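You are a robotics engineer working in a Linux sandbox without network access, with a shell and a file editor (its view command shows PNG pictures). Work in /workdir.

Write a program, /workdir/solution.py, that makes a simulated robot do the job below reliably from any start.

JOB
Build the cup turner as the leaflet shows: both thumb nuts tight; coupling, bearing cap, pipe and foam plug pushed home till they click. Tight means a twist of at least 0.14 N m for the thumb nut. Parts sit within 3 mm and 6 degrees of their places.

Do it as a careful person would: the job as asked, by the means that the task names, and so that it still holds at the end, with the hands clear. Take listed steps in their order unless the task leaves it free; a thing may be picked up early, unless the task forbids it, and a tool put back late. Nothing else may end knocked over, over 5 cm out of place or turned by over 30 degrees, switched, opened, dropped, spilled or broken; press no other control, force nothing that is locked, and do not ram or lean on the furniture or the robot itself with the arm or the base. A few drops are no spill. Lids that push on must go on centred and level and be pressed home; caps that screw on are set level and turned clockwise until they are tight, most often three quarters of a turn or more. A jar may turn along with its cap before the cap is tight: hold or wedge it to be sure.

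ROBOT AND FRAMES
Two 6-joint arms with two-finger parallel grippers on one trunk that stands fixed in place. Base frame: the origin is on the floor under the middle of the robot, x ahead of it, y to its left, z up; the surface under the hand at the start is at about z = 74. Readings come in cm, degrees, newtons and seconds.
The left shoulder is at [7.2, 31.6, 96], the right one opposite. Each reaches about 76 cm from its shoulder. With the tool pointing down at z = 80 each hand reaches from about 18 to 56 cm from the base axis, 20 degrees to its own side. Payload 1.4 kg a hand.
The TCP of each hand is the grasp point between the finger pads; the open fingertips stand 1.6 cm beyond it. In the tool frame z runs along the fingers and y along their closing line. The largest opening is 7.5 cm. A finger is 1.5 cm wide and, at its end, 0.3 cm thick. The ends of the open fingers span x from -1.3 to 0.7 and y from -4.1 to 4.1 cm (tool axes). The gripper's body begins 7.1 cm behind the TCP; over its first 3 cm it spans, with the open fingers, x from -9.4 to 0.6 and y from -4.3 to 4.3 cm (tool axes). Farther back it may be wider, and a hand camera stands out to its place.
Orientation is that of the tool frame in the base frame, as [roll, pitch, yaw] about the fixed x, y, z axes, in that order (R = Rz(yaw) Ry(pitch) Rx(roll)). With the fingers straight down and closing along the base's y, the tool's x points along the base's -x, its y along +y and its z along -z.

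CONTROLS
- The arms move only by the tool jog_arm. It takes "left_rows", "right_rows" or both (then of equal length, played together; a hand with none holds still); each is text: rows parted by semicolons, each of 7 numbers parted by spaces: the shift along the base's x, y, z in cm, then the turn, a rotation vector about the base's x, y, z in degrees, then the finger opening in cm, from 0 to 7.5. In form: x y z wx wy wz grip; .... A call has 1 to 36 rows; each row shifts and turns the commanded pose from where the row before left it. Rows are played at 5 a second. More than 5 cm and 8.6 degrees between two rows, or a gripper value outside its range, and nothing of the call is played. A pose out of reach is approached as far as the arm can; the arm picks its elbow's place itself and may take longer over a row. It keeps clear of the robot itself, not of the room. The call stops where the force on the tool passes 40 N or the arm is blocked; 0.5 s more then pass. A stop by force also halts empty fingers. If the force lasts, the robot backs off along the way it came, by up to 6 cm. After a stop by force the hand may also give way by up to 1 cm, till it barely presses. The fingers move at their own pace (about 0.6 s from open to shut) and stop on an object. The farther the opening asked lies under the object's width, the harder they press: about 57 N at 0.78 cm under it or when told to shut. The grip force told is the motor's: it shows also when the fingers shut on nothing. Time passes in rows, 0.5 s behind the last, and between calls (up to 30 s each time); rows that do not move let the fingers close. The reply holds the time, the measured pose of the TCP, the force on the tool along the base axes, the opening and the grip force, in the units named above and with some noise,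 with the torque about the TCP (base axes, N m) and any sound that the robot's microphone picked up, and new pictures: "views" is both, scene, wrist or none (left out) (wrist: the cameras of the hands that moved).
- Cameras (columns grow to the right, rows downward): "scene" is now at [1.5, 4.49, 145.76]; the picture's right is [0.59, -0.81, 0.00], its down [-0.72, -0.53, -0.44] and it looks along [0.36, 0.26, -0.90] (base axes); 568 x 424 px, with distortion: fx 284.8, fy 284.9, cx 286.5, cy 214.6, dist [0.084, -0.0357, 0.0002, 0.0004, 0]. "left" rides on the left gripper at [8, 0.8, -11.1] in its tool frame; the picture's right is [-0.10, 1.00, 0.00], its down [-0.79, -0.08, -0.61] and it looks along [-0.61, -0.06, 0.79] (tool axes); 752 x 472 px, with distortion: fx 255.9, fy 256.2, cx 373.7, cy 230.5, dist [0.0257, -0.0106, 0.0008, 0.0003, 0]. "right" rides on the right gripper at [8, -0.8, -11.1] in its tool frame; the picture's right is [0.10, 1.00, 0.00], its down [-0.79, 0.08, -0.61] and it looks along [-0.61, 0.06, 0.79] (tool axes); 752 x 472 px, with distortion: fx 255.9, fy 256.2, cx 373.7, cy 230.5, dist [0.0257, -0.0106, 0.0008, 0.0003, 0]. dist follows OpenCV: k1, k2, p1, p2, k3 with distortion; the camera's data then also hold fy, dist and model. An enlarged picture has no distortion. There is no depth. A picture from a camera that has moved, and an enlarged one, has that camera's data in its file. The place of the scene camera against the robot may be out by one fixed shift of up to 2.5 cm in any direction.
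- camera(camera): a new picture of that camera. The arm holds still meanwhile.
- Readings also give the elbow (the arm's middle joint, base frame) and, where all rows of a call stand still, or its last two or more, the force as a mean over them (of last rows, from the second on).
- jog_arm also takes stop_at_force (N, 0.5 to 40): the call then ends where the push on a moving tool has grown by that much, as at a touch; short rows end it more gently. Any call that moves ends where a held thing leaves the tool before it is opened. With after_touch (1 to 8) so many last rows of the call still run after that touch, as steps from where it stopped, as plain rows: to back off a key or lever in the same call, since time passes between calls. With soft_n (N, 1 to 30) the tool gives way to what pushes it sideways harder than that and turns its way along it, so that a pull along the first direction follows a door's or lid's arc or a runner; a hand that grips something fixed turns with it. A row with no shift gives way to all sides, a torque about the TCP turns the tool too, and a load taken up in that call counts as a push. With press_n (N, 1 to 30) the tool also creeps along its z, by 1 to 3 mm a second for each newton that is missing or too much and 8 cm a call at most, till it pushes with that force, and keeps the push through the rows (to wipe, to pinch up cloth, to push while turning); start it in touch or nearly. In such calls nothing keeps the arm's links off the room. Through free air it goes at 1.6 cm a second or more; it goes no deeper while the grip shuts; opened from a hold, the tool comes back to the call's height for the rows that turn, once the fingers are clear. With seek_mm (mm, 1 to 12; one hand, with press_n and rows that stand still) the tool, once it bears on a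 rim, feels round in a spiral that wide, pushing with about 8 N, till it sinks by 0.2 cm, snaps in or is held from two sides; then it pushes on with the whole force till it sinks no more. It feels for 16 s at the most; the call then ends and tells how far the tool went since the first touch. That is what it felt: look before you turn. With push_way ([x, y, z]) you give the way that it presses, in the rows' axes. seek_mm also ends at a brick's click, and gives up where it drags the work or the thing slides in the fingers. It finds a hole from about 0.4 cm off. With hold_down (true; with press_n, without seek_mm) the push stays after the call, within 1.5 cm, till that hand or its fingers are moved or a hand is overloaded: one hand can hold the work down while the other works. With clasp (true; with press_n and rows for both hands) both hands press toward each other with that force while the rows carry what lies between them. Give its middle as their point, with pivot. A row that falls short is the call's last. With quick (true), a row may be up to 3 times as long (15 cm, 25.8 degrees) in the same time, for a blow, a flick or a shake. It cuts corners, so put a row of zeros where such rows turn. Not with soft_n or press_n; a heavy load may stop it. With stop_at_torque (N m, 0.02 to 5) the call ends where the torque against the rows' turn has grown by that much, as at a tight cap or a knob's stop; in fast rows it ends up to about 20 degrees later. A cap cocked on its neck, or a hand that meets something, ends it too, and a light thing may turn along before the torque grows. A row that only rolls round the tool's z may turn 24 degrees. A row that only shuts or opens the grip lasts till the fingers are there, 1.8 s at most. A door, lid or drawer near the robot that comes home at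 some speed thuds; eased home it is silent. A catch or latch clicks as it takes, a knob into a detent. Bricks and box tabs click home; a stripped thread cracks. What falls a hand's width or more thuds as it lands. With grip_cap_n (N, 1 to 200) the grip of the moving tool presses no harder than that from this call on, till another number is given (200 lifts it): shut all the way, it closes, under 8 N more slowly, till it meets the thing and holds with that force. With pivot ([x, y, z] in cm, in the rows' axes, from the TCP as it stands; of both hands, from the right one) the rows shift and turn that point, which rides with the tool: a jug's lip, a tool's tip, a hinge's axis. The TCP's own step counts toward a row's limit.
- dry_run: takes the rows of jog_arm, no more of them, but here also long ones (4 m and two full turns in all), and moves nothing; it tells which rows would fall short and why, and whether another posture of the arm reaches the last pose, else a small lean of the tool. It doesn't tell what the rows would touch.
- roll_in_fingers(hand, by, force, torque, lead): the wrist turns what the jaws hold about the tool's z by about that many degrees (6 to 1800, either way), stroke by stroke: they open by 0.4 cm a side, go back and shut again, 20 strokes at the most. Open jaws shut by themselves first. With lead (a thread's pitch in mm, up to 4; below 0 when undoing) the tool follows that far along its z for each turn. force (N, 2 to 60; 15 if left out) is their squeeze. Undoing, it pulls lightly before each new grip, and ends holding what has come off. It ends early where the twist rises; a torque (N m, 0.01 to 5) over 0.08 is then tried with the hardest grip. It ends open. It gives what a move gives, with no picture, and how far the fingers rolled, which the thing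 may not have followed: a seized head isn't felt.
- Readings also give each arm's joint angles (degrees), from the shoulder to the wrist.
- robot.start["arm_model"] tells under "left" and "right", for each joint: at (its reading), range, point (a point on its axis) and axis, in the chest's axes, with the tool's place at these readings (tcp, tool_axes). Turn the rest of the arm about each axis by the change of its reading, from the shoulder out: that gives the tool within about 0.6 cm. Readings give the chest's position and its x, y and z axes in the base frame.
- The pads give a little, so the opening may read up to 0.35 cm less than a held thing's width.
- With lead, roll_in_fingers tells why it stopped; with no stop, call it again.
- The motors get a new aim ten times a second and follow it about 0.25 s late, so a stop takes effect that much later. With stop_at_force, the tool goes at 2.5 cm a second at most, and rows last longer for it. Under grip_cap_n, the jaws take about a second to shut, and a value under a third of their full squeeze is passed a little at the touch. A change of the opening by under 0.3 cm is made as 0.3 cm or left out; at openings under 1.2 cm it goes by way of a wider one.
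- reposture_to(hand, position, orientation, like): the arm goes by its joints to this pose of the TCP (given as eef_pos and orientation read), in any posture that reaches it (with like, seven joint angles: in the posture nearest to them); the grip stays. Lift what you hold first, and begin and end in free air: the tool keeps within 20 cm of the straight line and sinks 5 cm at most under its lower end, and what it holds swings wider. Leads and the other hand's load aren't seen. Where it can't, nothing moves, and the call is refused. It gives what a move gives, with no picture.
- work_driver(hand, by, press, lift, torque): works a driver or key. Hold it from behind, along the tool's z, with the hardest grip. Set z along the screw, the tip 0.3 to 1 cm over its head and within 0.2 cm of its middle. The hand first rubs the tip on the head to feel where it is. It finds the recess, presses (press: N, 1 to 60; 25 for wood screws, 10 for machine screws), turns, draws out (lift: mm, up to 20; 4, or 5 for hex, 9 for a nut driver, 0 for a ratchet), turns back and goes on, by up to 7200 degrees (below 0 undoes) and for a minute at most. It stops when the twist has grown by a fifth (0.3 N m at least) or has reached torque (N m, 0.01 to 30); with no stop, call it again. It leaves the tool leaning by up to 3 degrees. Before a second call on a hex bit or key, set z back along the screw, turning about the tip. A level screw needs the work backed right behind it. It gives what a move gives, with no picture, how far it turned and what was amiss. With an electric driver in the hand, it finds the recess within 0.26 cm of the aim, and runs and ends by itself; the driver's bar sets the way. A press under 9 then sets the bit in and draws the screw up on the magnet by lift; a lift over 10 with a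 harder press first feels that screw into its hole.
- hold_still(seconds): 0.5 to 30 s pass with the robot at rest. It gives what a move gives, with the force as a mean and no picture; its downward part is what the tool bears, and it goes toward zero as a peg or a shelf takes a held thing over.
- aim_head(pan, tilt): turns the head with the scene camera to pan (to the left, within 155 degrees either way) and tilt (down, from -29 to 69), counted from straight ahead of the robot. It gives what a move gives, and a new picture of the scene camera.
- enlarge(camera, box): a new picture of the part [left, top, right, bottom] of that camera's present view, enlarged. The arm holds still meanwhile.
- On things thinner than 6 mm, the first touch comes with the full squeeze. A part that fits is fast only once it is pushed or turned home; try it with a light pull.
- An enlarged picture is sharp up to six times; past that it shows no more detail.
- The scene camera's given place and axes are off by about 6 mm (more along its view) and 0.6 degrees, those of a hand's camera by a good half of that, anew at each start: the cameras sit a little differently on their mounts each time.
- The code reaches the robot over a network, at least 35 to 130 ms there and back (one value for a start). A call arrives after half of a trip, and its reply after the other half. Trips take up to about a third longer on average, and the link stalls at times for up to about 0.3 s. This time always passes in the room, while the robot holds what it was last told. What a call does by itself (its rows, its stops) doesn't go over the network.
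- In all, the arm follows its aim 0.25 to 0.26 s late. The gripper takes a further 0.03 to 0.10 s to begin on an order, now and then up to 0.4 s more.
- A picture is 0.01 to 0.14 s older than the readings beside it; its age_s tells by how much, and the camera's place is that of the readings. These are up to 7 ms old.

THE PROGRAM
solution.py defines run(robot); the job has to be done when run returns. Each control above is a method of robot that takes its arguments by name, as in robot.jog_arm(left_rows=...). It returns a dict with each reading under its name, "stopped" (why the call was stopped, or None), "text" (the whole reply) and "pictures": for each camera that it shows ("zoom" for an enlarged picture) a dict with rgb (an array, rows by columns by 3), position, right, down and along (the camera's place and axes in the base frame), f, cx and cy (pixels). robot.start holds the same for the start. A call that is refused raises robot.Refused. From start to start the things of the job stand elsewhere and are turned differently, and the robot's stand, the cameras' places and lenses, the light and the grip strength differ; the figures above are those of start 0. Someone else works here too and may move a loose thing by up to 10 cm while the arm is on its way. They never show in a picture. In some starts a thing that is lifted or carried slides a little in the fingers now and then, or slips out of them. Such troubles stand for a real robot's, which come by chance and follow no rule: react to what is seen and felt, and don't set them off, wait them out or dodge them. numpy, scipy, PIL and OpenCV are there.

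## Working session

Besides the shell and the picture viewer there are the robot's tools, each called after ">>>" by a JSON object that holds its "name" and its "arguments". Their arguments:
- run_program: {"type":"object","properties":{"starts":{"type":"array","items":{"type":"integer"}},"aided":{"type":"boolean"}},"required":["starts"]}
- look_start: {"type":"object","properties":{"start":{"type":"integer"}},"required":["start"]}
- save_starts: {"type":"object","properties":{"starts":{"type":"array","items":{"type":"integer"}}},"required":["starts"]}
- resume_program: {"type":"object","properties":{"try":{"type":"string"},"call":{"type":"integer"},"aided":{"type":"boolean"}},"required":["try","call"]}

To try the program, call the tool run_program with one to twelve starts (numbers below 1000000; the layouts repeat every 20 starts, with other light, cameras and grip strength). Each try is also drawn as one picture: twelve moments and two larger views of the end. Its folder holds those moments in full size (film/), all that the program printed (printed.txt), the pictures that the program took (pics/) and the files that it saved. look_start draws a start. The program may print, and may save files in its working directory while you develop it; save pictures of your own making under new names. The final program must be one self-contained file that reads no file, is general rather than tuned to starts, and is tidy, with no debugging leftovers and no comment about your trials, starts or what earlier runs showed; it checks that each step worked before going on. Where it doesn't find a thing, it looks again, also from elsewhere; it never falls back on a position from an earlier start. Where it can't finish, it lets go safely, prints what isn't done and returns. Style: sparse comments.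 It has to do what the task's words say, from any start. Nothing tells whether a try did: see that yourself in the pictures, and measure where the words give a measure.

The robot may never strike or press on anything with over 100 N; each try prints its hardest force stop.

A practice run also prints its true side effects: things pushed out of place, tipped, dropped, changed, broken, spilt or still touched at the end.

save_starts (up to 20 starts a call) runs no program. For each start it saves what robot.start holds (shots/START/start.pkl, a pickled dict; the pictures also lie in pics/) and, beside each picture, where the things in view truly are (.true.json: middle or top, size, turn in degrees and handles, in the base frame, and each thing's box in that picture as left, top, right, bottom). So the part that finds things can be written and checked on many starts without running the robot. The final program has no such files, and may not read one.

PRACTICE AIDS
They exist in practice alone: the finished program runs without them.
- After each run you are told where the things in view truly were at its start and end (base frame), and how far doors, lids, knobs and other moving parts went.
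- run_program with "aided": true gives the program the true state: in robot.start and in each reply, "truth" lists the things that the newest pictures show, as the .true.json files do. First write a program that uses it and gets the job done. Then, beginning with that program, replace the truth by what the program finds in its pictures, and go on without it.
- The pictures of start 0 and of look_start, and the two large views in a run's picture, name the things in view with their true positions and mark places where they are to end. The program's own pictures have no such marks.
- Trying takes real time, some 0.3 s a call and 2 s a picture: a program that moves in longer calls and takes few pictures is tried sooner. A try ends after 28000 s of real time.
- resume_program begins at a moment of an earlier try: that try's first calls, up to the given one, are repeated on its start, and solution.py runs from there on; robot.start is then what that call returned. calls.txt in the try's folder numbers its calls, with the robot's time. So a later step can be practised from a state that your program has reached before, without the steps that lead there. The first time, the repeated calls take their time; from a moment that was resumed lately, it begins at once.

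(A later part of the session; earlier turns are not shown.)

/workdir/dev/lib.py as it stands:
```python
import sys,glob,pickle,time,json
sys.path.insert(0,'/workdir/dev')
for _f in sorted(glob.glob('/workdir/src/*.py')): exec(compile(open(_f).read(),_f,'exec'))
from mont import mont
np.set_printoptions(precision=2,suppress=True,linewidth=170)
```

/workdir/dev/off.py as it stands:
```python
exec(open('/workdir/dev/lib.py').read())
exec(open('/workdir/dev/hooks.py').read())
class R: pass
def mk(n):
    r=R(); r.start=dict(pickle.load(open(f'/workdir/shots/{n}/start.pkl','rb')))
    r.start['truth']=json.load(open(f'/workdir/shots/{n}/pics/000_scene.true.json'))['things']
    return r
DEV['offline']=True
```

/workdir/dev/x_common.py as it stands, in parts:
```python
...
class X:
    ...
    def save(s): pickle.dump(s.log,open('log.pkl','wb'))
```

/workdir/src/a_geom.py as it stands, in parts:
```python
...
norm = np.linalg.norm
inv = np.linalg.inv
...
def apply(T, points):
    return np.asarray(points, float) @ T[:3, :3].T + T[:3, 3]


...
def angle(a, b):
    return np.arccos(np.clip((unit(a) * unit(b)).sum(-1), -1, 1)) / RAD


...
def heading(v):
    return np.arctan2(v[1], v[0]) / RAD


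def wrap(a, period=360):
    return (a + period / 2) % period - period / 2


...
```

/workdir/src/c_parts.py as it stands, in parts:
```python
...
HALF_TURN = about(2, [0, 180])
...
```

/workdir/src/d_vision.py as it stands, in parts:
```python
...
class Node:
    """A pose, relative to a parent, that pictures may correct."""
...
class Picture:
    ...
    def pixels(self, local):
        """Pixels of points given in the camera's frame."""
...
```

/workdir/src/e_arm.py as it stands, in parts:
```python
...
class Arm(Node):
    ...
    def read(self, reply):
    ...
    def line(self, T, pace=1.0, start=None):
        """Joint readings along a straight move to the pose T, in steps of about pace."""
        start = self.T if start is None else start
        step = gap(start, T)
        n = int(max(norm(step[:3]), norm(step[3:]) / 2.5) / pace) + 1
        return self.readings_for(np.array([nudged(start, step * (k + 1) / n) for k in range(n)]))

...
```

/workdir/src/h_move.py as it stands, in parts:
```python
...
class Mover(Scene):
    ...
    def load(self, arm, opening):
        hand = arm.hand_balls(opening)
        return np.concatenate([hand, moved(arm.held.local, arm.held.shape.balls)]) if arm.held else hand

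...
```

View /tmp/m.png

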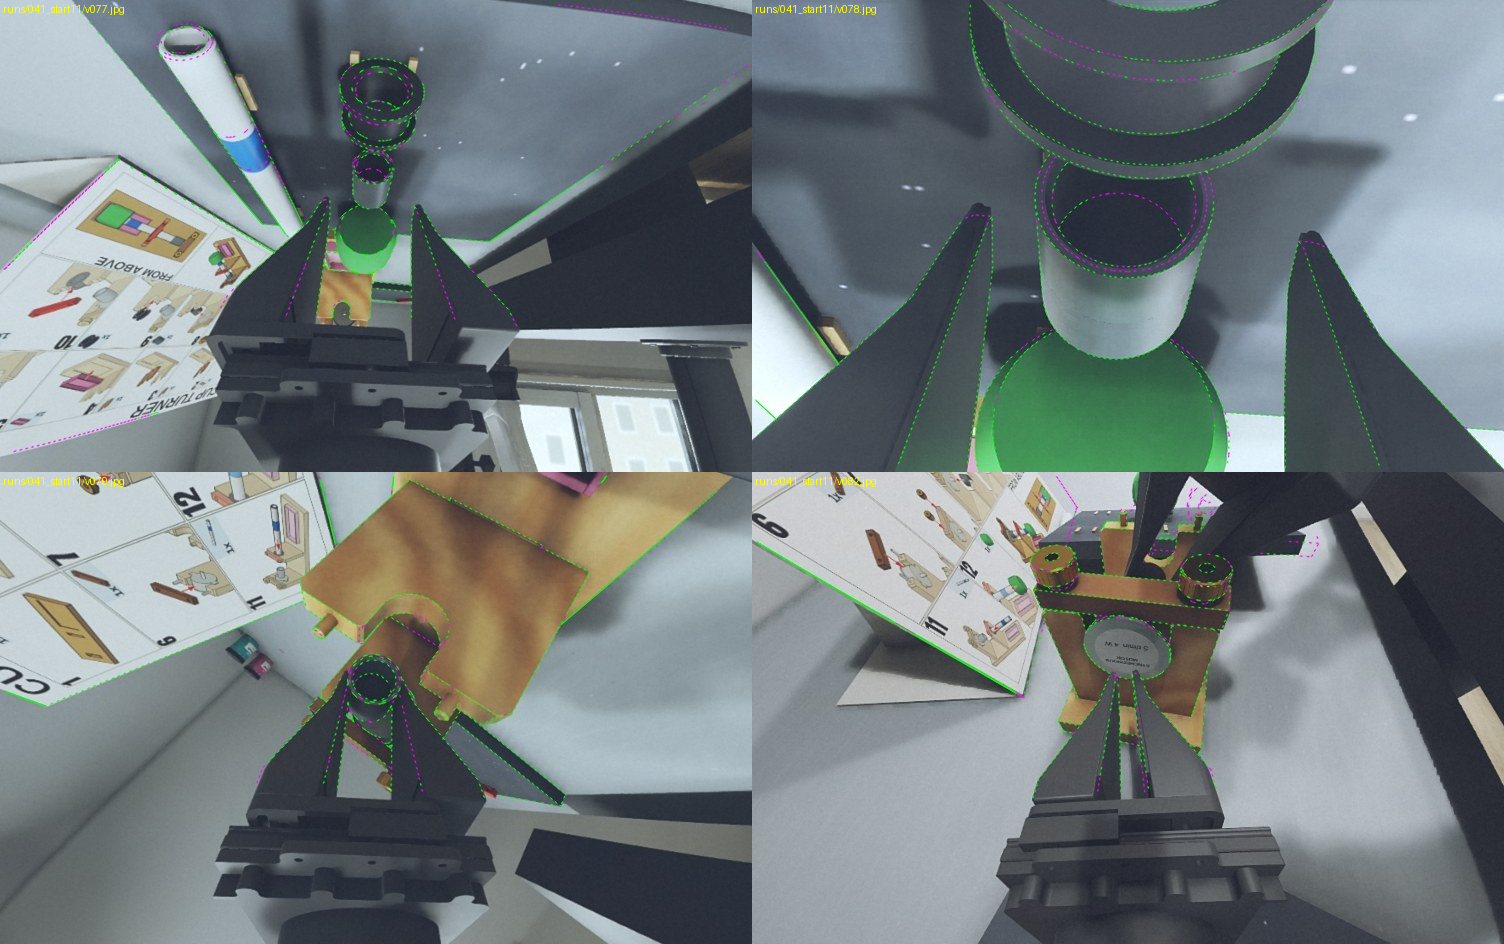

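```bash
cd /workdir; cat > /tmp/a.py <<'E'
import pickle,numpy as np
L=pickle.load(open('/workdir/runs/041_start11/log.pkl','rb'))
for i in range(434,446):
    n,k,r=L[i]
    if 't' in r: print(i+1,n,r['t'],r['right_eef_pos'],r['right_orientation'],r['right_ft_force'],r['right_moment'],r['right_gripper_width'],r.get('stopped'),len(k.get('right_rows','').split(';')))
L=pickle.load(open('/workdir/runs/041_start16/log.pkl','rb'))
for i in range(360,369):
    n,k,r=L[i]
    if 't' in r: print(i+1,n,r['t'],r['right_eef_pos'],r['right_orientation'],r['right_ft_force'],r['right_moment'],r['right_gripper_width'],r.get('stopped'),len(k.get('right_rows','').split(';')))
E
python /tmp/a.py; cat src/e_arm.py | sed -n 1,199p
```

```text
435 jog_arm 957.0 [34.78, -19.09, 78.44] [176.9, 29.8, -93.7] [1.3, -1.0, 0.5] [0.0, 0.06, 0.02] 4.9 None 4
437 jog_arm 958.7 [35.22, -18.34, 77.53] [177.9, 29.9, -92.9] [-0.6, -1.1, 0.8] [0.05, 0.0, 0.02] 4.9 None 3
438 jog_arm 961.2 [35.01, -18.25, 77.33] [177.2, 29.6, -93.2] [-1.2, 0.4, 0.0] [0.0, -0.01, -0.01] 4.9 None 10
439 jog_arm 963.8 [35.16, -18.47, 77.28] [177.7, 29.5, -92.6] [0.2, 0.0, -0.1] [-0.03, -0.05, -0.01] 4.9 None 10
440 jog_arm 966.4 [35.2, -18.41, 77.3] [177.3, 29.4, -93.0] [0.9, -0.6, -0.8] [-0.05, 0.0, 0.03] 4.9 None 10
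441 jog_arm 969.0 [35.3, -18.4, 77.41] [177.6, 29.4, -93.0] [-0.3, 0.7, 0.2] [-0.02, -0.01, -0.04] 4.9 None 10
442 jog_arm 970.0 [35.29, -18.41, 77.4] [177.6, 29.5, -93.1] [1.0, 0.8, -0.7] [-0.01, 0.13, 0.03] 2.65 None 1
443 jog_arm 971.8 [34.1, -19.21, 80.04] [175.0, 27.2, -94.1] [0.2, 0.3, -8.7] [-0.11, -0.07, 0.02] 2.65 None 6
444 jog_arm 980.0 [40.54, 18.14, 85.42] [-144.1, 26.0, -73.0] [0.5, -0.1, 0.4] [0.01, 0.1, 0.03] 2.61 None 32
446 jog_arm 984.7 [40.48, 20.02, 84.25] [-145.5, 27.3, -71.2] [-2.1, -4.0, -0.1] [0.04, -0.03, 0.01] 2.59 None 5
362 jog_arm 811.3 [39.42, -23.01, 78.29] [-178.5, 29.8, -82.0] [-0.8, -0.9, 1.7] [-0.04, -0.02, 0.02] 4.9 None 3
363 jog_arm 813.8 [39.14, -22.85, 77.87] [-179.0, 30.0, -82.2] [0.3, 0.1, -0.6] [-0.02, 0.01, -0.01] 4.9 None 10
364 jog_arm 816.5 [39.33, -23.05, 77.9] [-178.8, 29.5, -82.3] [1.5, -0.1, 0.1] [-0.03, 0.03, 0.04] 4.9 None 10
365 jog_arm 817.6 [39.31, -23.0, 77.89] [-178.8, 29.5, -82.2] [-1.2, -0.3, 0.4] [0.02, 0.05, 0.0] 2.59 None 1
366 jog_arm 819.4 [39.24, -22.99, 81.73] [-178.8, 29.5, -82.2] [0.2, -0.3, -0.9] [-0.03, -0.03, 0.0] 2.59 None 6
367 jog_arm 826.6 [40.64, 15.4, 85.18] [-144.5, 26.5, -75.5] [0.0, -0.2, 0.4] [-0.09, 0.01, -0.01] 2.59 None 28
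369 jog_arm 829.1 [40.68, 16.89, 85.03] [-144.7, 26.1, -75.8] [-2.1, -3.4, -0.7] [0.04, -0.01, 0.03] 2.59 None 3


# ---------------------------------------------------------------- the arms

LOW, HIGH = np.array([-148, -88, 2, -88, 2, -118]), np.array([173, 118, 165, 88, 178, 118])
TOOL, BACK_OFF = pose((4.4, 0, 16.64)), pose((0, 0, -4.5))
STIFFNESS = np.array([1.4, 1.4, 1.4, 0.18, 0.18, 0.18])  # N m for each degree that a joint is short of its aim
FRICTION = np.array([0.25, 0.8, 0.4, 0.55, 0.45, 0.35])
SLACK = np.array([0.05, 0.07, 0.09, 0.12, 0.14, 0.2])
WIDEST, TIP = 7.5, 1.52
TRUNK = Solids([block((-20, 16.8), (-43.7, 43.7), (78.4, 86.6)), rod(7, 60, 150)]
               + [rod(6.6, 80, 107, pose((6, y, 0))) for y in (-30, 30)])
# Cross-sections of a finger: z, x of the back edge, and y of the inner and outer face
FINGER = [(1.28, -0.45, -0.03, 0.24), (0.98, -0.75, -0.02, 0.37), (0.08, -1.77, 0.03, 0.53), (-1.12, -2.81, 0.1, 0.72),
          (-2.32, -3.86, 0.16, 1.19), (-3.92, -5.5, 0.24, 1.85), (-5, -9.2, 0.3, 2.28), (-5.52, -9.2, 0.33, 2.49),
          (-6.3, -9.2, 0.37, 2.47)]


def finger(sign):
    rings = []
    for z, back, inner, outer in FINGER[::-1]:
        front = 0.52 if z > 1 else 0.63 - 0.01 * z
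        rings.append(np.array([(back, inner, z), (front, inner, z), (front, outer, z), (back, outer, z)]))
    faces = [rings[0][::-1], rings[-1]]
    faces += [np.array([p[i - 1], p[i], q[i], q[i - 1]]) for p, q in zip(rings, rings[1:]) for i in range(4)]
    return Mesh([(face * (1, sign, 1))[::sign] for face in faces])


class Arm(Node):
    """The true pose of a TCP. Its unknowns are the joints' offsets, their sag, and their slack of the moment."""

    def __init__(self, robot, side, belief):
        super().__init__()
        self.robot, self.side, self.belief = robot, side, belief
        self.sign = s = -1 if side == 'left' else 1
        self.shoulder = np.array([6, -30 * s, 96])
        self.joints = [(self.shoulder, 2, s, 0), ((2, 0, 0), 1, 1, 0), ((0, 0, 26.4), 1, 1, 0),
                       ((-6, 0, 24.5), 1, 1, 0), ((0, 0, 7.4), 0, s, 90), ((0, 0, 0), 2, s, 0)]
        self.errors = np.r_[np.zeros(6), 0.5, 0.5, 0.3, np.zeros(6)]
        self.q = self.held = self.exit = None
        self.order = self.width = self.hold = WIDEST
        belief.reset(self, np.r_[1.6, 1.6, 1.6, 2.5, 2.5, 3.2, 0.6, 0.6, 0.6, SLACK])
        self.read(robot.start)
        self.aim = self.q
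        mount = camera_pose({'position': (8, -0.8 * s, -11.1), 'right': (0.098 * s, 0.995, 0),
                             'down': (-0.786, 0.0775 * s, -0.613), 'along': (-0.61, 0.06 * s, 0.79)})
        self.camera = Node(self, mount)
        belief.reset(self.camera, spread(0.32, 0.3))
        self.fingers = {k: finger(k) for k in (1, -1)}
        self.finger_balls = {k: balls(mesh.surface(1.3), 0.0) for k, mesh in self.fingers.items()}
        for rows in self.finger_balls.values():
            rows[:, 3] = np.clip(-0.06 * rows[:, 2], 0, None)
            rows[rows[:, 2] > 1.2, 2] = TIP
        self.body_blocks = [block((-9.5, 0.9), (-4.7, 4.7), (-9.3, -6.3)), rod(3.2, -21, -9, pose((-4.4, 0, 0))),
                            block((-2, 8), (-1.2, 1.2), (-15.5, -11.5))]
        self.body_blocks += carried([block((-1.6, 1.6), (-1.6, 1.6), (-3, 0))], mount)
        self.body = Mesh(box((-9.5, 0.9), (-4.9, 4.9), (-9.3, -6.35)), box((-7.4, -1.4), (-3, 3), (-21, -9)))
        self.body_balls = np.concatenate([
            balls(Mesh(box((-9.2, 0.6), (-4.4, 4.4), (-9, -6.6))).surface(2.6), 0.8),
            balls([(-4.4, 0, z) for z in (-11, -14, -17)], 4.2), balls(apply(mount, [(0, 0, -1.3)]), 2.9),
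            balls([(x, 0, -13.5) for x in (1, 3.5, 6)], 1.8)])
        # Links as (joint, from, to, radius)
        self.links = [(1, (0, 0, 8), (0, 0, 26.4), 5.5), (2, (-4, 0, 0), (-6, 0, 24.5), 4.8),
                      (3, (0, 0, 0), (0, 0, 7.4), 4.5), (3, (0, 0, 7.4), (-6.5, 0, 7.4), 4.2)]

    def frames(self, q):
        T, out = SAME, []
        for k, (offset, axis, sign, zero) in enumerate(self.joints):
            T = T @ shifted(about(axis, sign * (q[..., k] - zero)), offset)
            out.append(T)
        return out

    def forward(self, q):
        return self.frames(q)[-1] @ TOOL

    def inverse(self, T):
        """Joint angles for tool poses; not a number where the pose is too far."""
        wrist = T @ inv(TOOL)
        x, y, z = np.moveaxis(wrist[..., :3, 3] - self.shoulder, -1, 0)
        swing = np.arctan2(y, x) / RAD
        M = about(2, -swing) @ wrist
        pitch = np.arctan2(M[..., 0, 2], M[..., 2, 2]) % (2 * np.pi)
        u, v, forearm = np.hypot(x, y) - 2 - 7.4 * np.sin(pitch), z - 7.4 * np.cos(pitch), np.hypot(6, 24.5)
        cosine = (u * u + v * v - 26.4 ** 2 - forearm ** 2) / (2 * 26.4 * forearm)
        bend = np.arccos(np.where(np.abs(cosine) < 1, cosine, np.nan))
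        upper = (np.arctan2(u, v) - np.arctan2(forearm * np.sin(bend), 26.4 + forearm * np.cos(bend))) / RAD
        elbow = (bend + np.arctan2(6, 24.5)) / RAD
        return np.stack([self.sign * swing, upper, elbow, pitch / RAD - upper - elbow,
                         90 - self.sign * np.arcsin(np.clip(M[..., 1, 2], -1, 1)) / RAD,
                         self.sign * np.arctan2(M[..., 1, 0], M[..., 1, 1]) / RAD], -1)

    def error_slopes(self, q):
        """How the unknowns add to the joint readings; sag goes with each joint's lever."""
        levers = np.sin(np.cumsum(q[..., 1:4], -1) * RAD) * (1.0, 0.9, 0.7)
        S = np.tile(np.c_[np.eye(6), np.zeros((6, 3)), np.eye(6)], q.shape[:-1] + (1, 1))
        S[..., [1, 2, 3], [6, 7, 8]] = np.cumsum(levers[..., ::-1], -1)[..., ::-1] - (1.5, 0.9, 0.1)
        return S

    def true(self, q):
        return q + self.error_slopes(q) @ self.errors

    def readings_for(self, T):
        true = self.inverse(T)
        return true - self.error_slopes(true - self.errors[:6]) @ self.errors

    def ease(self, T):
        """How far the joints stay from their limits, and the elbow from being straight."""
        q = self.readings_for(T)
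        return np.nan_to_num(np.minimum(np.minimum(q - LOW, HIGH - q).min(-1), q[..., 2] - 26), nan=-99)

    def play(self, lost=False):
        return np.r_[np.full(6, 1.2 * lost), np.zeros(3), 2 * SLACK]

    def estimate(self):
        return self.errors

    def correct(self, estimate, step):
        self.errors = estimate + step
        self.local = self.forward(self.true(self.q))

    def twists(self):
        columns = []
        for T, (_, axis, sign, _) in zip(self.frames(self.true(self.q)), self.joints):
            columns.append(np.r_[np.cross(T[:3, 3], T[:3, axis]) * RAD, T[:3, axis]] * sign)
        return np.array(columns).T @ self.error_slopes(self.q)

    def read(self, reply):
        R = Rotation.from_euler('xyz', reply[self.side + '_orientation'], degrees=True).as_matrix()
        q = self.inverse(pose(reply[self.side + '_eef_pos'], R))
        if np.isnan(q).any():
            q = np.delete(reply[self.side + '_joint angles'], 2)
        keep = 1 if self.q is None else np.exp(-norm(q - self.q) / 25)
        self.belief.fade(self.slot[9:], keep, SLACK)
        self.q, self.opening = q, reply[self.side + '_gripper_width']
        self.force, self.moment = np.array(reply[self.side + '_ft_force']), np.array(reply[self.side + '_moment'])
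        self.correct(self.errors * np.r_[np.ones(9), np.full(6, keep)], 0)

    def finger_items(self):
        return [Item(mesh, self, pose((0, k * self.opening / 2, 0))) for k, mesh in self.fingers.items()]

    def hand_balls(self, opening):
        fingers = [rows + (0, k * opening / 2, 0, 0) for k, rows in self.finger_balls.items()]
        return np.concatenate(fingers + [self.body_balls])

    def link_balls(self, q):
        frames = self.frames(q)
        return np.concatenate([balls(apply(frames[k], np.linspace(a, b, int(norm(np.subtract(a, b)) / 5) + 2)), r)
                               for k, a, b, r in self.links])

    def hand_blocks(self, opening):
        hand, levels, half = list(self.body_blocks), (TIP, 1, 0.55, 0.1, -0.5, -1.1, -2.3, -3.9, -6.3), opening / 2
        zs, backs, _, outers = np.array(FINGER[::-1]).T
        for k, (upper, lower) in itertools.product((1, -1), zip(levels, levels[1:])):
            across = k * half, k * (half + np.interp(lower, zs, outers))
            hand.append(block((np.interp(lower, zs, backs), 0.65), across, (lower, upper)))
        return hand

    @functools.cache
    def outline(self, opening):
        return Solids(self.hand_blocks(opening))

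    def link_blocks(self, q):
        frames = self.frames(q)
        return [rod(r - 0.7, -3, norm(np.subtract(b, a)) + 3, frames[k] @ pose(a, between(Z, np.subtract(b, a))))
                for k, a, b, r in self.links]

    def blocks(self):
        return carried(self.hand_blocks(self.opening), self.T) + self.link_blocks(self.true(self.q))

    def line(self, T, pace=1.0, start=None):
        """Joint readings along a straight move to the pose T, in steps of about pace."""
        start = self.T if start is None else start
        step = gap(start, T)
        n = int(max(norm(step[:3]), norm(step[3:]) / 2.5) / pace) + 1
        return self.readings_for(np.array([nudged(start, step * (k + 1) / n) for k in range(n)]))

    def aims(self, path):
        """Commands for a path of joint readings, each joint led by its friction."""
        last, way, out = self.q, np.zeros(6), []
        for q in path:
            moves = np.abs(q - last) > 0.15
            way = np.where(moves, np.sign(q - last), way)
            last = np.where(moves, q, last)
            out.append(q + way * FRICTION)
        return out

    def give(self, q, point, force):
        """How far the aims have to lie beyond the joints for a push with that force at that point."""
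        torques = [sign * (T[..., :3, axis] * np.cross(point - T[..., :3, 3], force)).sum(-1) / 100
                   for T, (_, axis, sign, _) in zip(self.frames(q), self.joints)]
        return np.stack(torques, -1) / STIFFNESS

    def strides(self, start, aim, length):
        step = gap(self.forward(start), self.forward(aim)) / length
        return int(max(norm(step[:3]) / 4.6, norm(step[3:]) / 8)) + 1

    def rows(self, start, aim, count):
        poses = self.forward(np.linspace(start, aim, count + 1))
        return [' '.join(f'{v:.4f}' for v in (*gap(a, b), min(self.order, WIDEST))) for a, b in zip(poses, poses[1:])]
```

```bash
cd /workdir; cat dev/sv.py | head -40; cat src/f_scene.py
```

```text
# survey data loader
exec(open('/workdir/dev/off.py').read())
def survey(n):
    d = [p for p in sorted(glob.glob(f'/workdir/runs/03[5-7]_start{n}')) if os.path.exists(p + '/survey.pkl')][-1]
    data = pickle.load(open(d + '/survey.pkl', 'rb'))
    for x in data: x['rgb'] = cv2.imdecode(x['rgb'], 1)
    r = R(); r.start = pickle.load(open(d + '/start.pkl', 'rb'))
    return r, data
def shown(s, x):
    for a in s.arms: a.read(x['reply'])
    s.head.parent.local = x['head']
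    d = dict(rgb=x['rgb'], f=x['f'][0], fy=x['f'][1], cx=x['centre'][0] + 0.5, cy=x['centre'][1] + 0.5, dist=x['dist'])
    return Picture(d, s.cameras[x['cam']])


# ---------------------------------------------------------------- the scene, and looking at it

class Thing(Node):
    def __init__(self, name, shape):
        super().__init__()
        self.name, self.shape, self.item = name, shape, Item(shape.mesh, self)
        self.known = self.doubtful = self.fitted = False
        self.kit = None

    def corners(self):
        return apply(self.T, self.shape.mesh.corners)

    def middle(self):
        return apply(self.T, self.shape.mesh.middle)

    def placed(self):
        return self.known and (not isinstance(self.parent, Thing) or self.parent.placed())

    def play(self, lost=False):
        """How far it may have given way since it was last seen."""
        if isinstance(self.parent, Arm):
            return np.array([0.3, 0.03, 0.3, 1, 6, 1])
        if self.fitted:
            return np.array([0.08, 0.03, 0.05, 0.3, 2.5, 0.3]) if 'upright' in self.name else spread(0.1, 1.5)
        if 'board' in self.name:
            return np.array([1, 1, 0, 0, 0, 2]) * lost
        return np.array([0.3, 0.3, 0.03, 0.3, 0.3, 12 / self.shape.mesh.radius])


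class Scene:
    def __init__(self, robot):
        self.robot, self.belief, self.sounds = robot, Belief(), ''
        self.left, self.right = self.arms = [Arm(robot, side, self.belief) for side in ('left', 'right')]
        self.table = Node(local=pose((35, 20, 74)))
        self.belief.reset(self.table, (0, 0, 0.3, 0.05, 0.05, 0))
        trunk = Node()
        self.belief.reset(trunk, spread(1.2, 0))
        self.head = Node(Node(trunk, camera_pose(robot.start['pictures']['scene'])))
        self.belief.reset(self.head, spread((0.6, 0.6, 0.9), 0.6))
        self.cameras = {'scene': self.head, 'left': self.left.camera, 'right': self.right.camera}
        self.lenses = {name: Picture(robot.start['pictures'][name], node) for name, node in self.cameras.items()}
        for lens in self.lenses.values():
            lens.balance()
        self.things = {name: Thing(name, shape) for name, shape in make_shapes().items()}
        for thing in self.things.values():
            self.belief.reset(thing, np.zeros(6))
        self.plate = Item(Mesh(box((-10, 16.5), (-43, 43.3), (84, 86))), Node())
        self.limbs = [Mesh(lathe([(0, -3), (r, -3), (r, norm(np.subtract(b, a)) + 3), (0, norm(np.subtract(b, a)) + 3)],
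                                 pose(a, between(Z, np.subtract(b, a))), 8)) for _, a, b, r in self.left.links]

    def call(self, name, **arguments):
        try:
            reply = getattr(self.robot, name)(**arguments)
        except self.robot.Refused as refusal:
            raise Trouble(f'the robot refused a call ({refusal})')
        self.sounds += reply.get('heard') or ''
        if 'left_eef_pos' in reply:
            for arm in self.arms:
                arm.read(reply)
        return reply

    def known(self):
        return [thing for thing in self.things.values() if thing.placed()]

    def supports(self):
        return [thing for thing in self.known() if thing.shape.top]

    def boards(self):
        return [thing for thing in self.supports() if thing.name != 'base']

    def span(self):
        """How far the place of work reaches to the right and to the left."""
        ys = [board.T[1, 3] for board in self.boards()]
        if len(ys) < 2:
            ys = [self.robot.start[arm.side + '_eef_pos'][1] for arm in self.arms]
        return min(ys) - 24, max(ys) + 27

    def front(self):
        """An x from which on there is sure to be table."""
        return max([board.corners()[:, 0].min() for board in self.boards()], default=18)

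    def put(self, thing, parent, T, sigma):
        """Sets the belief about a thing anew; sigma is in the parent's axes."""
        thing.parent, thing.local, thing.known = parent, inv(parent.T) @ T, True
        self.belief.reset(thing, sigma)

    def attach(self, thing, parent, keep, sigma):
        """Lets a thing ride with another node; keep tells which of its six unknowns carry over."""
        T = thing.T
        J = np.kron(np.eye(2), parent.T[:3, :3].T) @ self.belief.slopes(thing, parent, T[:3, 3])
        self.belief.recast(thing, np.diag(keep) @ J)
        self.belief.loosen(thing, sigma)
        thing.parent, thing.local = parent, inv(parent.T) @ T

    def deposit(self, thing, support, T, sigma, teller):
        """Lays a thing on a support, at a place that shares the errors of the node that tells it."""
        self.put(thing, teller, T, np.zeros(6))
        self.attach(thing, support, (1, 1, 0, 0, 0, 1), sigma)

    def items(self):
        """All that may be seen or hide something."""
        out = [thing.item for thing in self.known()] + [self.plate]
        for arm in self.arms:
            frames = arm.frames(arm.true(arm.q))
            out += arm.finger_items() + [Item(arm.body, arm)]
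            out += [Item(mesh, Node(local=frames[link[0]])) for mesh, link in zip(self.limbs, arm.links)]
        return out

    def aim_head(self, point):
        way = point - self.head.T[:3, 3]
        tilt = np.clip(angle(way, Z) - 90, -29, 69)
        data = self.call('aim_head', pan=round(heading(point), 1), tilt=round(tilt, 1))['pictures']['scene']
        self.head.parent.local = camera_pose(data)
        self.belief.loosen(self.head, spread(0.02, 0.04))
        return Picture(data, self.head)

    def picture(self, camera, points=None, margin=1.0):
        """A new picture, enlarged so that it just shows the points."""
        lens = self.lenses[camera]
        if points is not None:
            pixels = np.clip(lens.project(points), 0, lens.size)
            border = margin * lens.f[0] / norm(np.mean(points, 0) - lens.node.T[:3, 3])
            half = max(((np.ptp(pixels, axis=0) / 2 + border) / lens.size).max(), 1 / 12) * lens.size
            if half[0] < 0.42 * lens.size[0]:
                middle = np.clip((pixels.min(0) + pixels.max(0)) / 2, half, lens.size - half)
                box_ = [int(round(v)) for v in (*(middle - half), *(middle + half))]
                return Picture(self.call('enlarge', camera=camera, box=box_)['pictures']['zoom'], lens.node)
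        return Picture(self.call('camera', camera=camera)['pictures'][camera], lens.node)

    def close_look(self, camera, point, radius):
        return self.register(self.picture(camera, point + radius * CUBE, 0))

    def in_view(self, camera, point, radius, share=0.6):
        """Whether the camera has a fair sight of what lies around the point."""
        lens = self.lenses[camera]
        local = apply(inv(lens.node.T), point + 0.6 * radius * CUBE * (1, 1, 0.5))
        if local[:, 2].min() < 3 or not lens.inside(lens.pixels(local)).all():
            return False
        return hidden(lens.node.T, self.items(), local - radius * unit(local)).mean() < share

    def register(self, pic):
        """Corrects the belief by a picture; what is not where it should be is sought again farther off."""
        before = self.belief.state()
        best = self.match(pic)
        for lost in (False, True):
            seen = {n: found for n, found in best.items() if isinstance(n, Thing) and found[1] >= 25}
            poor = [n for n, (score, _) in seen.items() if score < 0.32]
            lying = {n: count for n, (_, count) in seen.items() if not isinstance(n.parent, Arm)}
            if not poor or lost and sum(lying.get(n, 0) for n in poor) <= 0.4 * sum(lying.values()):
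                break
            after, loose = self.belief.state(), set()
            for node in poor + [pic.node.parent]:
                while isinstance(node, (Thing, Arm)):
                    loose.add(node)
                    node = node.parent
            self.belief.restore(before)
            for node in loose:
                self.belief.loosen(node, node.play(lost))
            found = self.match(pic)
            gains = {n: found.get(n, (0,))[0] - score for n, (score, _) in seen.items()}
            if max(gains[n] for n in poor) > 0.12 and sum(gains.values()) > 0.1 + 0.3 * lost:
                say('      again', lost, [nm(n) for n in poor])
                best = found
            else:
                self.belief.restore(after)
        return best

    def refit(self, thing, pic, play=0.25):
        """Corrects the belief by a picture, with ever more play for one thing; tells its agreement and its points."""
        before, best = self.belief.state(), None
        for share in (play, 1.3, 4):
            self.belief.restore(before)
            self.belief.loosen(thing, share * thing.play())
            score, count = (self.match if best else self.register)(pic).get(thing, (0, 0))
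            if not best or score > best[0] + 0.1 and count > 0.6 * best[1]:
                best = score, count, self.belief.state()
            say('      refit', share, score, count) if share > 1 else None
            if best[0] > 0.5 or best[1] == 0:
                break
        self.belief.restore(best[2])
        return best[:2]

    def expect(self, thing, pic, play=0.25):
        """Forgets a thing that should show in the picture and does not."""
        score, count = self.refit(thing, pic, play)
        if count > 15 and score < 0.3 and not isinstance(thing.parent, Arm):
            thing.known = thing.fitted = False
            raise Trouble(f'the {thing.name} is not where it was')

    def match(self, pic):
        """Fits what is known to a picture, the surest first; tells how well each node's edges agree."""
        belief, others, scores = self.belief, self.items(), {}
        todo = [i for i in others if isinstance(i.node, Thing)]
        if pic.node is not self.head and pic.node.parent.opening > 0.8:
            todo += [i for i in others if i.node is pic.node.parent and i.mesh is not i.node.body]
        while todo:
            tracks = [t for t in (Track(pic, item, others) for item in todo) if t.count >= 10]
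            if not tracks:
                break
            blurs = np.array([belief.blur(t) for t in tracks])
            limit = 5 if blurs.min() < 5 else 1.7 * blurs.min()
            batch, todo = ([t for t, b in zip(tracks, blurs) if (b <= limit) == near] for near in (True, False))
            items, todo, before = [t.item for t in batch], [t.item for t in todo], belief.state()
            reach = np.clip(2.5 * blurs[blurs <= limit].max(), 3, 12)
            trials = []
            for step in [None] if limit == 5 else belief.leads(pic, batch, int(min(12 + 3 * limit, 120))):
                fitted = belief.fit(pic, items, others, reach, step)
                trials.append((agreement(fitted)[0], step, fitted, {i.node: agreement(fitted, i.node) for i in items},
                               belief.state()))
                belief.restore(before)
            overall, step, fitted, found, after = max(trials, key=lambda trial: trial[0])
            good = [i for i in items if found[i.node][0] > (0.5 if overall < 0.4 else 0.3 if step is None else 0.38)]
            if len(good) == len(items):
                belief.restore(after)
            elif good:
                belief.fit(pic, good, others, reach, step)
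            scores.update(found)
        return scores
```

```bash
cd /workdir; export OMP_NUM_THREADS=1 OPENBLAS_NUM_THREADS=1; cat dev/off.py; cat > /tmp/a.py <<'E'
exec(open('/workdir/dev/off.py').read())
import pickle,glob
for run in ['041_start16','041_start11','041_start6']+[r.split('/')[-1] for r in sorted(glob.glob('/workdir/runs/03[89]*'))]:
    try: views,shots=pickle.load(open(f'/workdir/runs/{run}/views.pkl','rb'))
    except Exception as e: print(run,e); continue
    out=[]
    for v in views:
        th=v['things']
        for b in ('first board','second board'):
            if b in th and v['scores'].get('B1' if b[0]=='f' else 'B2',(0,0))[0]>0.7:
                d=norm((v['T']-th[b])[:3,3]); a=angle(th[b][:3,3]-v['T'][:3,3], v['T'][:3,2])
                if d<27 and a<35: out.append((v['n'],b[0],int(d)))
    print(run,out)
E
python /tmp/a.py
```

```text
exec(open('/workdir/dev/lib.py').read())
exec(open('/workdir/dev/hooks.py').read())
class R: pass
def mk(n):
    r=R(); r.start=dict(pickle.load(open(f'/workdir/shots/{n}/start.pkl','rb')))
    r.start['truth']=json.load(open(f'/workdir/shots/{n}/pics/000_scene.true.json'))['things']
    return r
DEV['offline']=True
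041_start16 [(60, 'f', 24), (68, 's', 21), (69, 's', 18), (75, 's', 23), (76, 's', 20), (82, 'f', 22)]
041_start11 [(21, 'f', 22), (22, 'f', 19), (33, 's', 24), (34, 's', 22), (52, 'f', 23), (53, 'f', 20), (68, 'f', 20), (70, 'f', 22), (78, 's', 18)]
041_start6 [(16, 'f', 17), (23, 's', 26), (24, 's', 24), (37, 'f', 21), (49, 's', 23)]
038_start0 [(11, 'f', 25)]
038_start2 [(12, 'f', 24), (15, 'f', 23), (16, 'f', 25), (21, 'f', 24), (22, 'f', 25)]
038_start6 [(10, 's', 24)]
038_start9 []
039_start0 []
```

```bash
cd /workdir; export OMP_NUM_THREADS=1 OPENBLAS_NUM_THREADS=1; cat > dev/rect.py <<'E'
exec(open('/workdir/dev/off.py').read())
import pickle,glob
def getpic(run,n):
    views,shots=pickle.load(open(f'/workdir/runs/{run}/views.pkl','rb'))
    v=[v for v in views if v['n']==n][0]
    fs=[f for f in sorted(glob.glob(f'/workdir/runs/{run}/pics/*.json'), key=lambda f:int(f.split('/')[-1].split('_')[0])) if 'true' not in f]
    fn=fs[-shots:][v['shot']-1]; d=json.load(open(fn)); d['rgb']=np.array(Image.open(fn[:-5]+'.png').convert('RGB'))
    node=Node(local=v['T']); node.cast=np.zeros(3)
    return Picture(d,node),v
def rect(run,n,name,z,xs,ys,k=30):
    pic,v=getpic(run,n)
    g=np.stack(np.meshgrid(np.arange(*xs,1/k),np.arange(*ys,1/k)),-1)
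    B=v['things'][name]
    if abs(wrap(heading(B[:3,0])+90))>90: B=B@HALF_TURN[1]
    P=apply(B,np.dstack([g,np.full(g.shape[:2],z)]))
    px=pic.pixels(apply(inv(v['T']),P)).astype(np.float32)
    im=cv2.remap(pic.rgb,px,None,cv2.INTER_CUBIC)
    for x in range(int(xs[0]),int(xs[1])+1):
        cv2.line(im,(int((x-xs[0])*k),0),(int((x-xs[0])*k),8),(255,0,0)); cv2.putText(im,str(x),(int((x-xs[0])*k),20),0,0.35,(255,255,0))
        for y in range(int(ys[0]),int(ys[1])+1): cv2.circle(im,(int((x-xs[0])*k),int((y-ys[0])*k)),1,(255,0,0))
    for y in range(int(ys[0]),int(ys[1])+1): cv2.putText(im,str(y),(0,int((y-ys[0])*k)),0,0.35,(255,255,0))
    return im
E
cat > /tmp/a.py <<'E'
exec(open('/workdir/dev/rect.py').read())
a=rect('041_start16',75,'second board',2.2,(-12,12),(-3,13))
b=rect('041_start16',82,'first board',2.2,(-12,12),(-2,14))
c=rect('041_start16',60,'first board',2.2,(-12,12),(-2,14))
d=rect('041_start11',68,'first board',2.2,(-12,12),(-2,14))
Image.fromarray(np.vstack([np.hstack([a,b]),np.hstack([c,d])])).save('/tmp/m.png')
E
python /tmp/a.py
```

```text
(no output)
```

View /tmp/m.png

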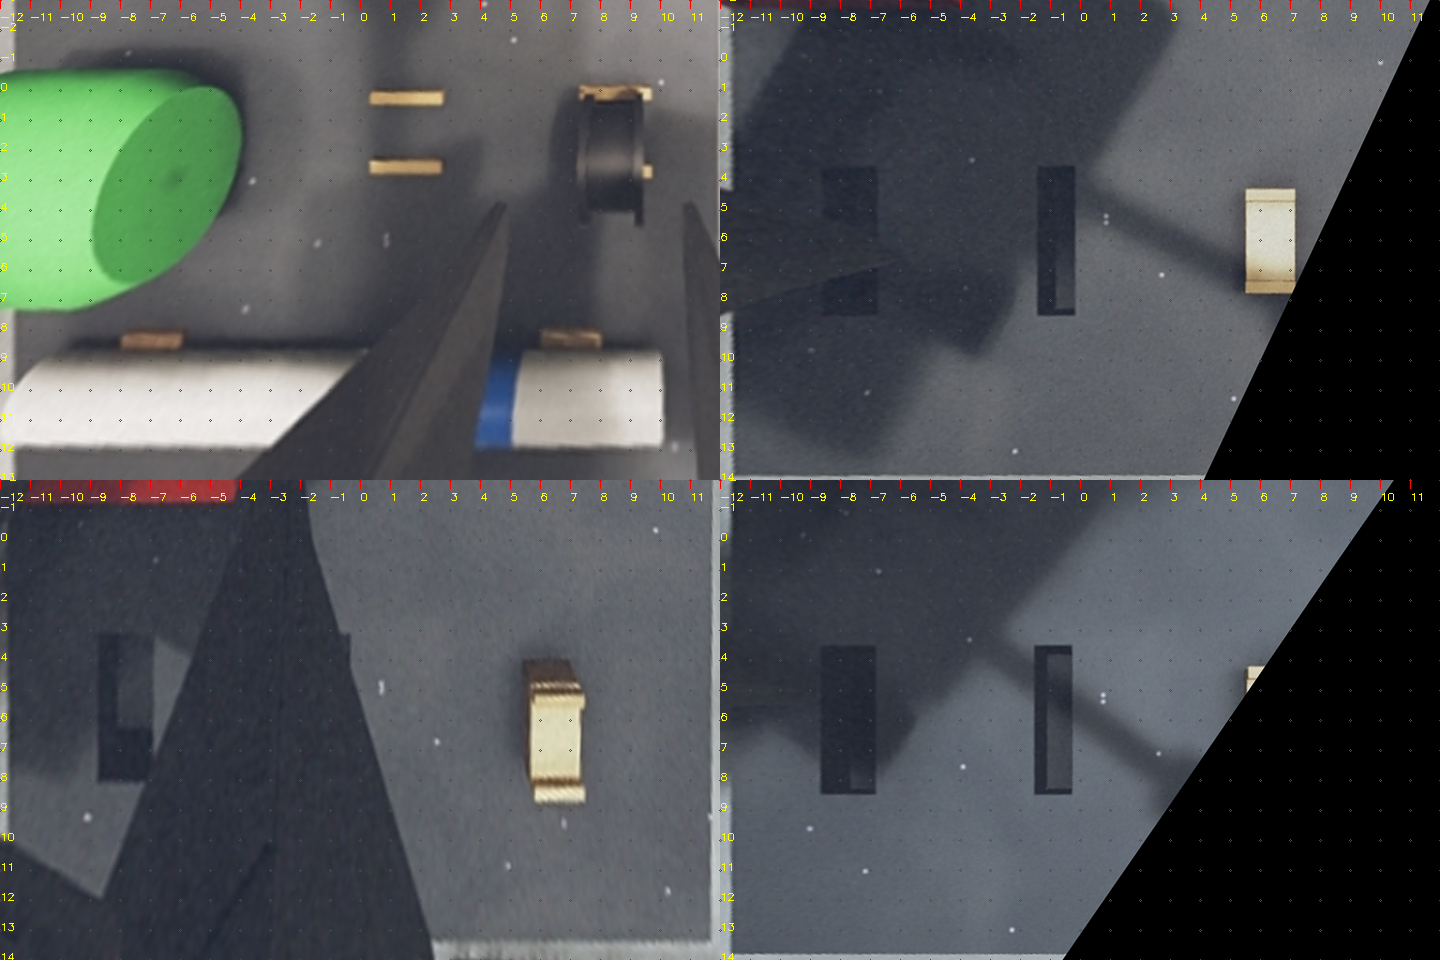

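```bash
cd /workdir; cat src/i_plan.py; cut -c1-200 runs/041_start6/log.txt | awk '/CHECKPOINT first nut/,0' | grep -v '^  \|^Trace\|^$\|stroke\|back \|tighten' | cut -c1-190 | head -60
```

```text
# ---------------------------------------------------------------- choosing grips

class Station:
    """Where an arm may grip a thing that stands at one of the places, and that comes or leaves by the shift way."""

    def __init__(self, arm, grips, places, way, room, margins, push=None):
        self.arm, self.grips, self.places, self.room = arm, grips, places, room
        self.way, self.margins = way, margins
        self.poses = self.places @ np.array([grip.T for grip in self.grips]).reshape(-1, 1, 4, 4)
        self.rough = np.full(self.poses.shape[:2], np.inf)
        down = self.poses[..., 2, 2] < 0.3
        poses = self.poses[down]
        ease = np.min([arm.ease(P) for P in (poses, shifted(poses, way), poses @ BACK_OFF)], 0)
        cost = (angle(poses[:, :3, 2], -Z) / 35) ** 2 + 14 / np.maximum(ease, 1)
        if push is not None:
            cost += np.abs(arm.give(arm.readings_for(poses), poses[:, :3, 3], push)).max(1) / 4
        self.rough[down] = np.where(ease > 3.5, cost, np.inf)

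    def check(self, g, t):
        """The added cost of a tight place, and the opening that fits there."""
        arm, P = self.arm, self.poses[g, t]
        poses = np.array([P, P @ pose((0, 0, -1.5)), P @ BACK_OFF, shifted(P, self.way / 2), shifted(P, self.way)])
        for k, margin in enumerate(self.margins):
            opening = min(self.grips[g].width + 2 * margin, WIDEST)
            hand, least = arm.hand_balls(opening), np.inf
            for T in poses:
                least = min(least, self.room.clearance(moved(T, hand), 1.5))
                if least < 0.1:
                    break
            else:
                least = min(least, self.room.clearance(arm.link_balls(arm.inverse(P)), 2.5) - 1,
                            *(TRUNK.clearance(moved(T, hand)) for T in arm.forward(arm.readings_for(poses[::2]))))
            if least >= 0.1:
                return 0.45 / (least + 0.1) + 0.8 * k, opening
        return np.inf, None

    def serve(self, g):
        """The best place for one grip, and the grip with its cost and opening there."""
        place, grip = None, self.grips[g]._replace(cost=np.inf)
        for t in np.argsort(self.rough[g])[:12]:
            cost = self.grips[g].cost + self.rough[g, t]
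            if cost + 0.3 >= grip.cost:
                break
            extra, opening = self.check(g, t)
            if cost + extra < grip.cost:
                place, grip = t, grip._replace(cost=cost + extra, opening=opening)
        return place, grip

    def offers(self):
        return [(place, grip) for place, grip in map(self.serve, range(len(self.grips))) if place is not None]

    def cheapest(self):
        """The number of the cheapest grip with its place and its data there, if any grip serves."""
        found = None, None, Grip(None, None, np.inf)
        bounds = [grip.cost + rough.min(initial=np.inf) + 0.3 for grip, rough in zip(self.grips, self.rough)]
        for g in np.argsort(bounds):
            if bounds[g] >= found[2].cost:
                break
            found = min(found, (g, *self.serve(g)), key=lambda entry: entry[2].cost)
        return found


Meeting = namedtuple('Meeting', 'cost given taken T')
SPINS = np.array([pose(R=R) for R in Rotation.random(3000, random_state=0).as_matrix()])
VENUES = np.array(list(itertools.product((32, 39, 46), (-10, 0, 10, 20), (13, 18, 24))))


def hand_gap(giver, given, taker, taken):
    """The least distance between two hands while one takes a thing over from the other."""
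    held, hand, least = giver.outline(given.width + 0.8), taker.hand_balls(taken.opening), np.inf
    for back, away in ((0, 0), (1.5, 0), (4.5, 0), (0, 1.5), (0, 4.5)):
        least = min(least, held.clearance(moved(pose(away * Z) @ inv(given.T) @ taken.T @ pose(-back * Z), hand), 1))
        if least < 0.15:
            break
    return least


def venue(hands, level):
    """The cost and pose of a thing at which two hands, each given as arm, grip and room, can hold it together."""
    cost = sum((angle(SPINS[:, :3, :3] @ grip.T[:3, 2], (0.3, 0.65 * arm.sign, -0.7)) / 45) ** 2 for arm, grip, _ in hands)
    spins = np.argsort(cost)[:200]
    poses = shifted(np.repeat(SPINS[spins, None], len(VENUES), 1), VENUES + level * Z).reshape(-1, 4, 4)
    cost = (cost[spins, None] + VENUES[:, 2] / 6 + np.abs(VENUES[:, 0] - 40) / 10).ravel()
    for arm, grip, _ in hands:
        ease = np.minimum(arm.ease(poses @ grip.T), arm.ease(poses @ grip.T @ BACK_OFF))
        cost += np.where(ease > 6, 14 / np.maximum(ease, 1), np.inf)
    for k in np.argsort(cost)[:min(np.isfinite(cost).sum(), 60)]:
        gaps = []
        for (arm, grip, room), (other, opposite, _) in (hands, hands[::-1]):
            T, links = poses[k] @ grip.T @ pose(-2 * Z), Solids(other.link_blocks(other.inverse(poses[k] @ opposite.T)))
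            rows = np.concatenate([moved(T, arm.hand_balls(grip.width + 1)), arm.link_balls(arm.inverse(T))])
            gaps += [room.clearance(rows), links.clearance(rows), TRUNK.clearance(moved(T, arm.body_balls))]
        if min(gaps) > 2.5:
            return cost[k], poses[k]
    return np.inf, None


def meeting(shape, giver, picks, taker, takes, rooms, level):
    """The cheapest way to pass a thing from a hand with one of the picks to a hand with one of the takes."""
    takes = [grip._replace(T=twin @ grip.T, opening=min(grip.width + 1.3, WIDEST)) for grip in takes for twin in shape.twins]
    best, tried = Meeting(np.inf, None, None, None), 0
    if not picks or not takes:
        return best
    spreads = angle(np.array([grip.T[:3, 2] for grip in picks])[:, None], np.array([grip.T[:3, 2] for grip in takes]))
    costs = np.add.outer([grip.cost for grip in picks], [grip.cost for grip in takes]) + ((spreads - 105) / 60) ** 2
    costs[spreads < 55] = np.inf
    for i, j in zip(*np.unravel_index(np.argsort(costs, axis=None)[:6000], costs.shape)):
        if costs[i, j] + 5 >= best.cost or tried > 40:
            break
        least = hand_gap(giver, picks[i], taker, takes[j])
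        if least >= 0.15 and costs[i, j] + 0.6 / least + 4.4 < best.cost:
            tried += 1
            cost, T = venue([(giver, picks[i], rooms[giver]), (taker, takes[j], rooms[taker])], level)
            best = min(best, Meeting(costs[i, j] + 0.6 / least + cost, picks[i], takes[j], T), key=lambda m: m.cost)
    return best
[179 360s] CHECKPOINT first nut
[181 365s]   pic45 left x1.0 0.3s base:0.60/185(0.10) leaflet:0.81/50(0.14) B1:0.85/195(0.13) B2:0.86/35(0.12) PU:0.69/118(0.10) MU:0.80/26(0.10) pipe:0.59/15(0.13) foam:0.66/96(0.11) coup:0
[182 365s] CHECKPOINT inspect
[182 365s]     inspect first nut [ 0.6  0.  -0.8] ((58.86 0.96 table 179 0) (52.84 0.94 table 1 1) (3.55 0.66 table 32 32) (0.39 0.66 table 90 0))
[184 373s]   pic46 left x1.0 0.6s base:0.71/106(0.09) B1:0.81/125(0.07) MU:0.59/97(0.08) cap:0.77/37(0.07) L:0.61/165 motor:0.45/80(0.07) bar:0.80/173(0.10)
[185 373s] CHECKPOINT inspect
[185 373s]     inspect first nut [-0.1   0.59 -0.8 ] ((128.86 1.04 table 179 0) (115.03 1.02 table 1 1) (-3.84 0.54 table 91 1) (-8.38 0.60 table 26 26))
[185 373s] ways first nut target (4 0) ((17.70 left True))
[187 378s]   pic47 left x1.0 0.5s base:0.58/263(0.13) leaflet:0.93/56(0.24) B1:0.86/112(0.15) MU:0.70/97(0.11) motor:0.37/62(0.10) cap:0.77/22(0.11) n1:0.48/48(0.08) L:0.60/136 bar:0.51/26(0
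[187 378s]       refit 1.30 0.50 48
[187 378s]       refit 4 0.50 47
[189 382s]   pic48 left x4.7 0.8s L:0.64/228 B1:0.67/71(0.03) n1:0.60/251(0.11)
[192 388s] gripped first nut 2.20 2.07 [ 0.09  0.08  0.05  0.28 -0.19  0.03]
[193 390s] ways first nut target (1 0) ((15.03 left True))
[195 398s]   pic49 left x1.0 0.4s leaflet:0.92/163(0.53) B2:0.86/221(0.38) pipe:0.51/82(0.41) foam:0.61/92(0.31) coup:0.52/46(0.37) bush:0.46/70(0.41) n1:0.57/47(0.06) L:0.74/122
[195 398s] hold [-0.07 -0.01  0.    0.    0.66 -0.01] 0.00
[197 406s]   pic50 right x1.0 0.6s base:0.58/48(0.64) B2:0.78/118(0.54) pipe:0.71/52(0.56) foam:0.72/18(0.54) coup:0.58/31(0.52) bush:0.38/48(0.50) tray:0.62/53(0.58) R:0.57/129 leaflet:0.85
[199 408s]   pic51 right x5.1 0.9s R:0.52/248 foam:0.78/54(0.11) coup:0.56/49(0.09) n1:0.58/115(0.11)
[203 417s] gripped first nut 2.20 2.07 [ 0.27  0.1   0.07 -0.08 -0.09 -0.02]
[206 427s] ways first nut target (0 1) ((7.24 right False))
[208 435s]   pic52 right x1.0 1.2s n1:0.66/44(0.09) R:0.59/122 leaflet:0.86/79(1.32) B1:0.78/15(1.11) cap:0.72/10(0.96) bar:0.75/122(0.99) MU:0.65/121(1.07) motor:0.53/153(1.02) PU:0.63/12(1
[208 435s]   pic53 right x1.0 0.4s leaflet:0.87/79(0.01) B1:0.77/16(0.00) PU:0.67/11(0.01) MU:0.63/123(0.01) motor:0.55/152(0.01) cap:0.66/10(0.01) bar:0.78/123(0.01) n1:0.69/44(0.04) R:0.61
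[208 435s] hold [-0.11  0.02  0.12  0.1  -0.24 -0.3 ] 0.00
[210 439s]   pic54 right x3.2 1.1s n1:0.65/136(0.02) R:0.51/273 MU:0.33/29(0.09) motor:0.74/29(0.08) bar:0.67/150(0.08) PU:0.63/62(0.07)
[214 451s] try 0 [0. 0. 0.] 0.80
[215 453s] fed 0.56 [-1.8 -3.   1.8] [ 0.05 -0.01  0.56]
[219 457s]   pic55 right x1.0 0.3s leaflet:0.88/109(0.26) MU:0.67/57(0.38) motor:0.57/94(0.38) bar:0.71/80(0.37) n1:0.66/36(0.40) R:0.65/130 PU:0.34/276(0.28)
[219 457s] first nut sits [ 0.06  0.02 -0.05  0.61 -0.29 -0.04]
[224 474s]   pic56 left x1.0 0.6s base:0.67/142(0.15) leaflet:0.91/62(0.16) B1:0.85/126(0.18) PU:0.67/129(0.14) MU:0.61/46(0.15) motor:0.48/43(0.13) tray:0.57/37(0.14) cap:0.75/27(0.17) bar:
[226 476s]   pic57 left x2.9 0.5s base:0.70/155(0.10) B1:0.78/203(0.10) MU:0.67/135(0.09) motor:0.33/148(0.07) bar:0.43/187(0.06) n1:0.69/146(0.05) L:0.60/254
[241 522s]   pic58 left x2.7 0.4s base:0.74/151(0.06) B1:0.75/184(0.11) MU:0.55/127(0.07) motor:0.37/149(0.06) bar:0.36/174(0.05) L:0.62/287 n1:0.65/145(0.07)
[262 586s]   pic59 left x2.7 0.6s base:0.76/156(0.12) B1:0.75/190(0.09) MU:0.67/130(0.10) motor:0.35/155(0.07) bar:0.50/169(0.06) L:0.63/287 n1:0.63/145(0.06)
[268 606s]     jog_arm stopped in row 11 (left hand): the torque grew by the amount asked; the commanded pose is now the measured one
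[278 616s]       again False (bar)
[278 616s]   pic60 left x3.2 3.0s L:0.78/157 base:0.75/114(0.20) leaflet:0.95/15(0.30) B1:0.61/101(0.17) PU:0.75/166(0.19) tray:0.83/23(0.19) MU:0.74/56(0.19) motor:0.59/94(0.16) bar:0.81/13
[278 616s] first nut sits [-0.01 -0.    0.03  0.44 -0.61  0.02]
[278 616s] CHECKPOINT second nut
[280 626s] outlook 0 scene (n2)
[281 626s]   pic61 scene x1.0 0.1s base:0.61/66(0.06) leaflet:0.67/100(0.04) B1:0.44/55(0.03) B2:0.76/86(0.03) PU:0.38/30(0.05) MU:0.47/20(0.05) motor:0.36/13(0.05) pipe:0.75/34(0.03) foam:0
[282 626s]     second nut [57.75 63.5 ] ((11.41 0.90) (9.57 1.10) (6.24 0.87))
[284 634s]   pic62 left x1.0 0.2s leaflet:0.75/159(0.11) B1:0.90/233(0.08) L:0.67/165
[285 634s] CHECKPOINT inspect
[285 634s]     inspect second nut [ 0.74  0.27 -0.62] ((62.49 0.89 B1 1 1) (-1.95 0.65 B1 137 42))
[287 640s]   pic63 left x1.0 0.2s B1:0.83/183(0.07) L:0.68/165
[287 640s] .arms)
cv2.error: OpenCV(4.12.0) /io/opencv/modules/imgproc/src/drawing.cpp:2404: error: (-215:Assertion failed) points.checkVector(2, CV_32S) >= 0 in function 'fillConvexPoly'
```

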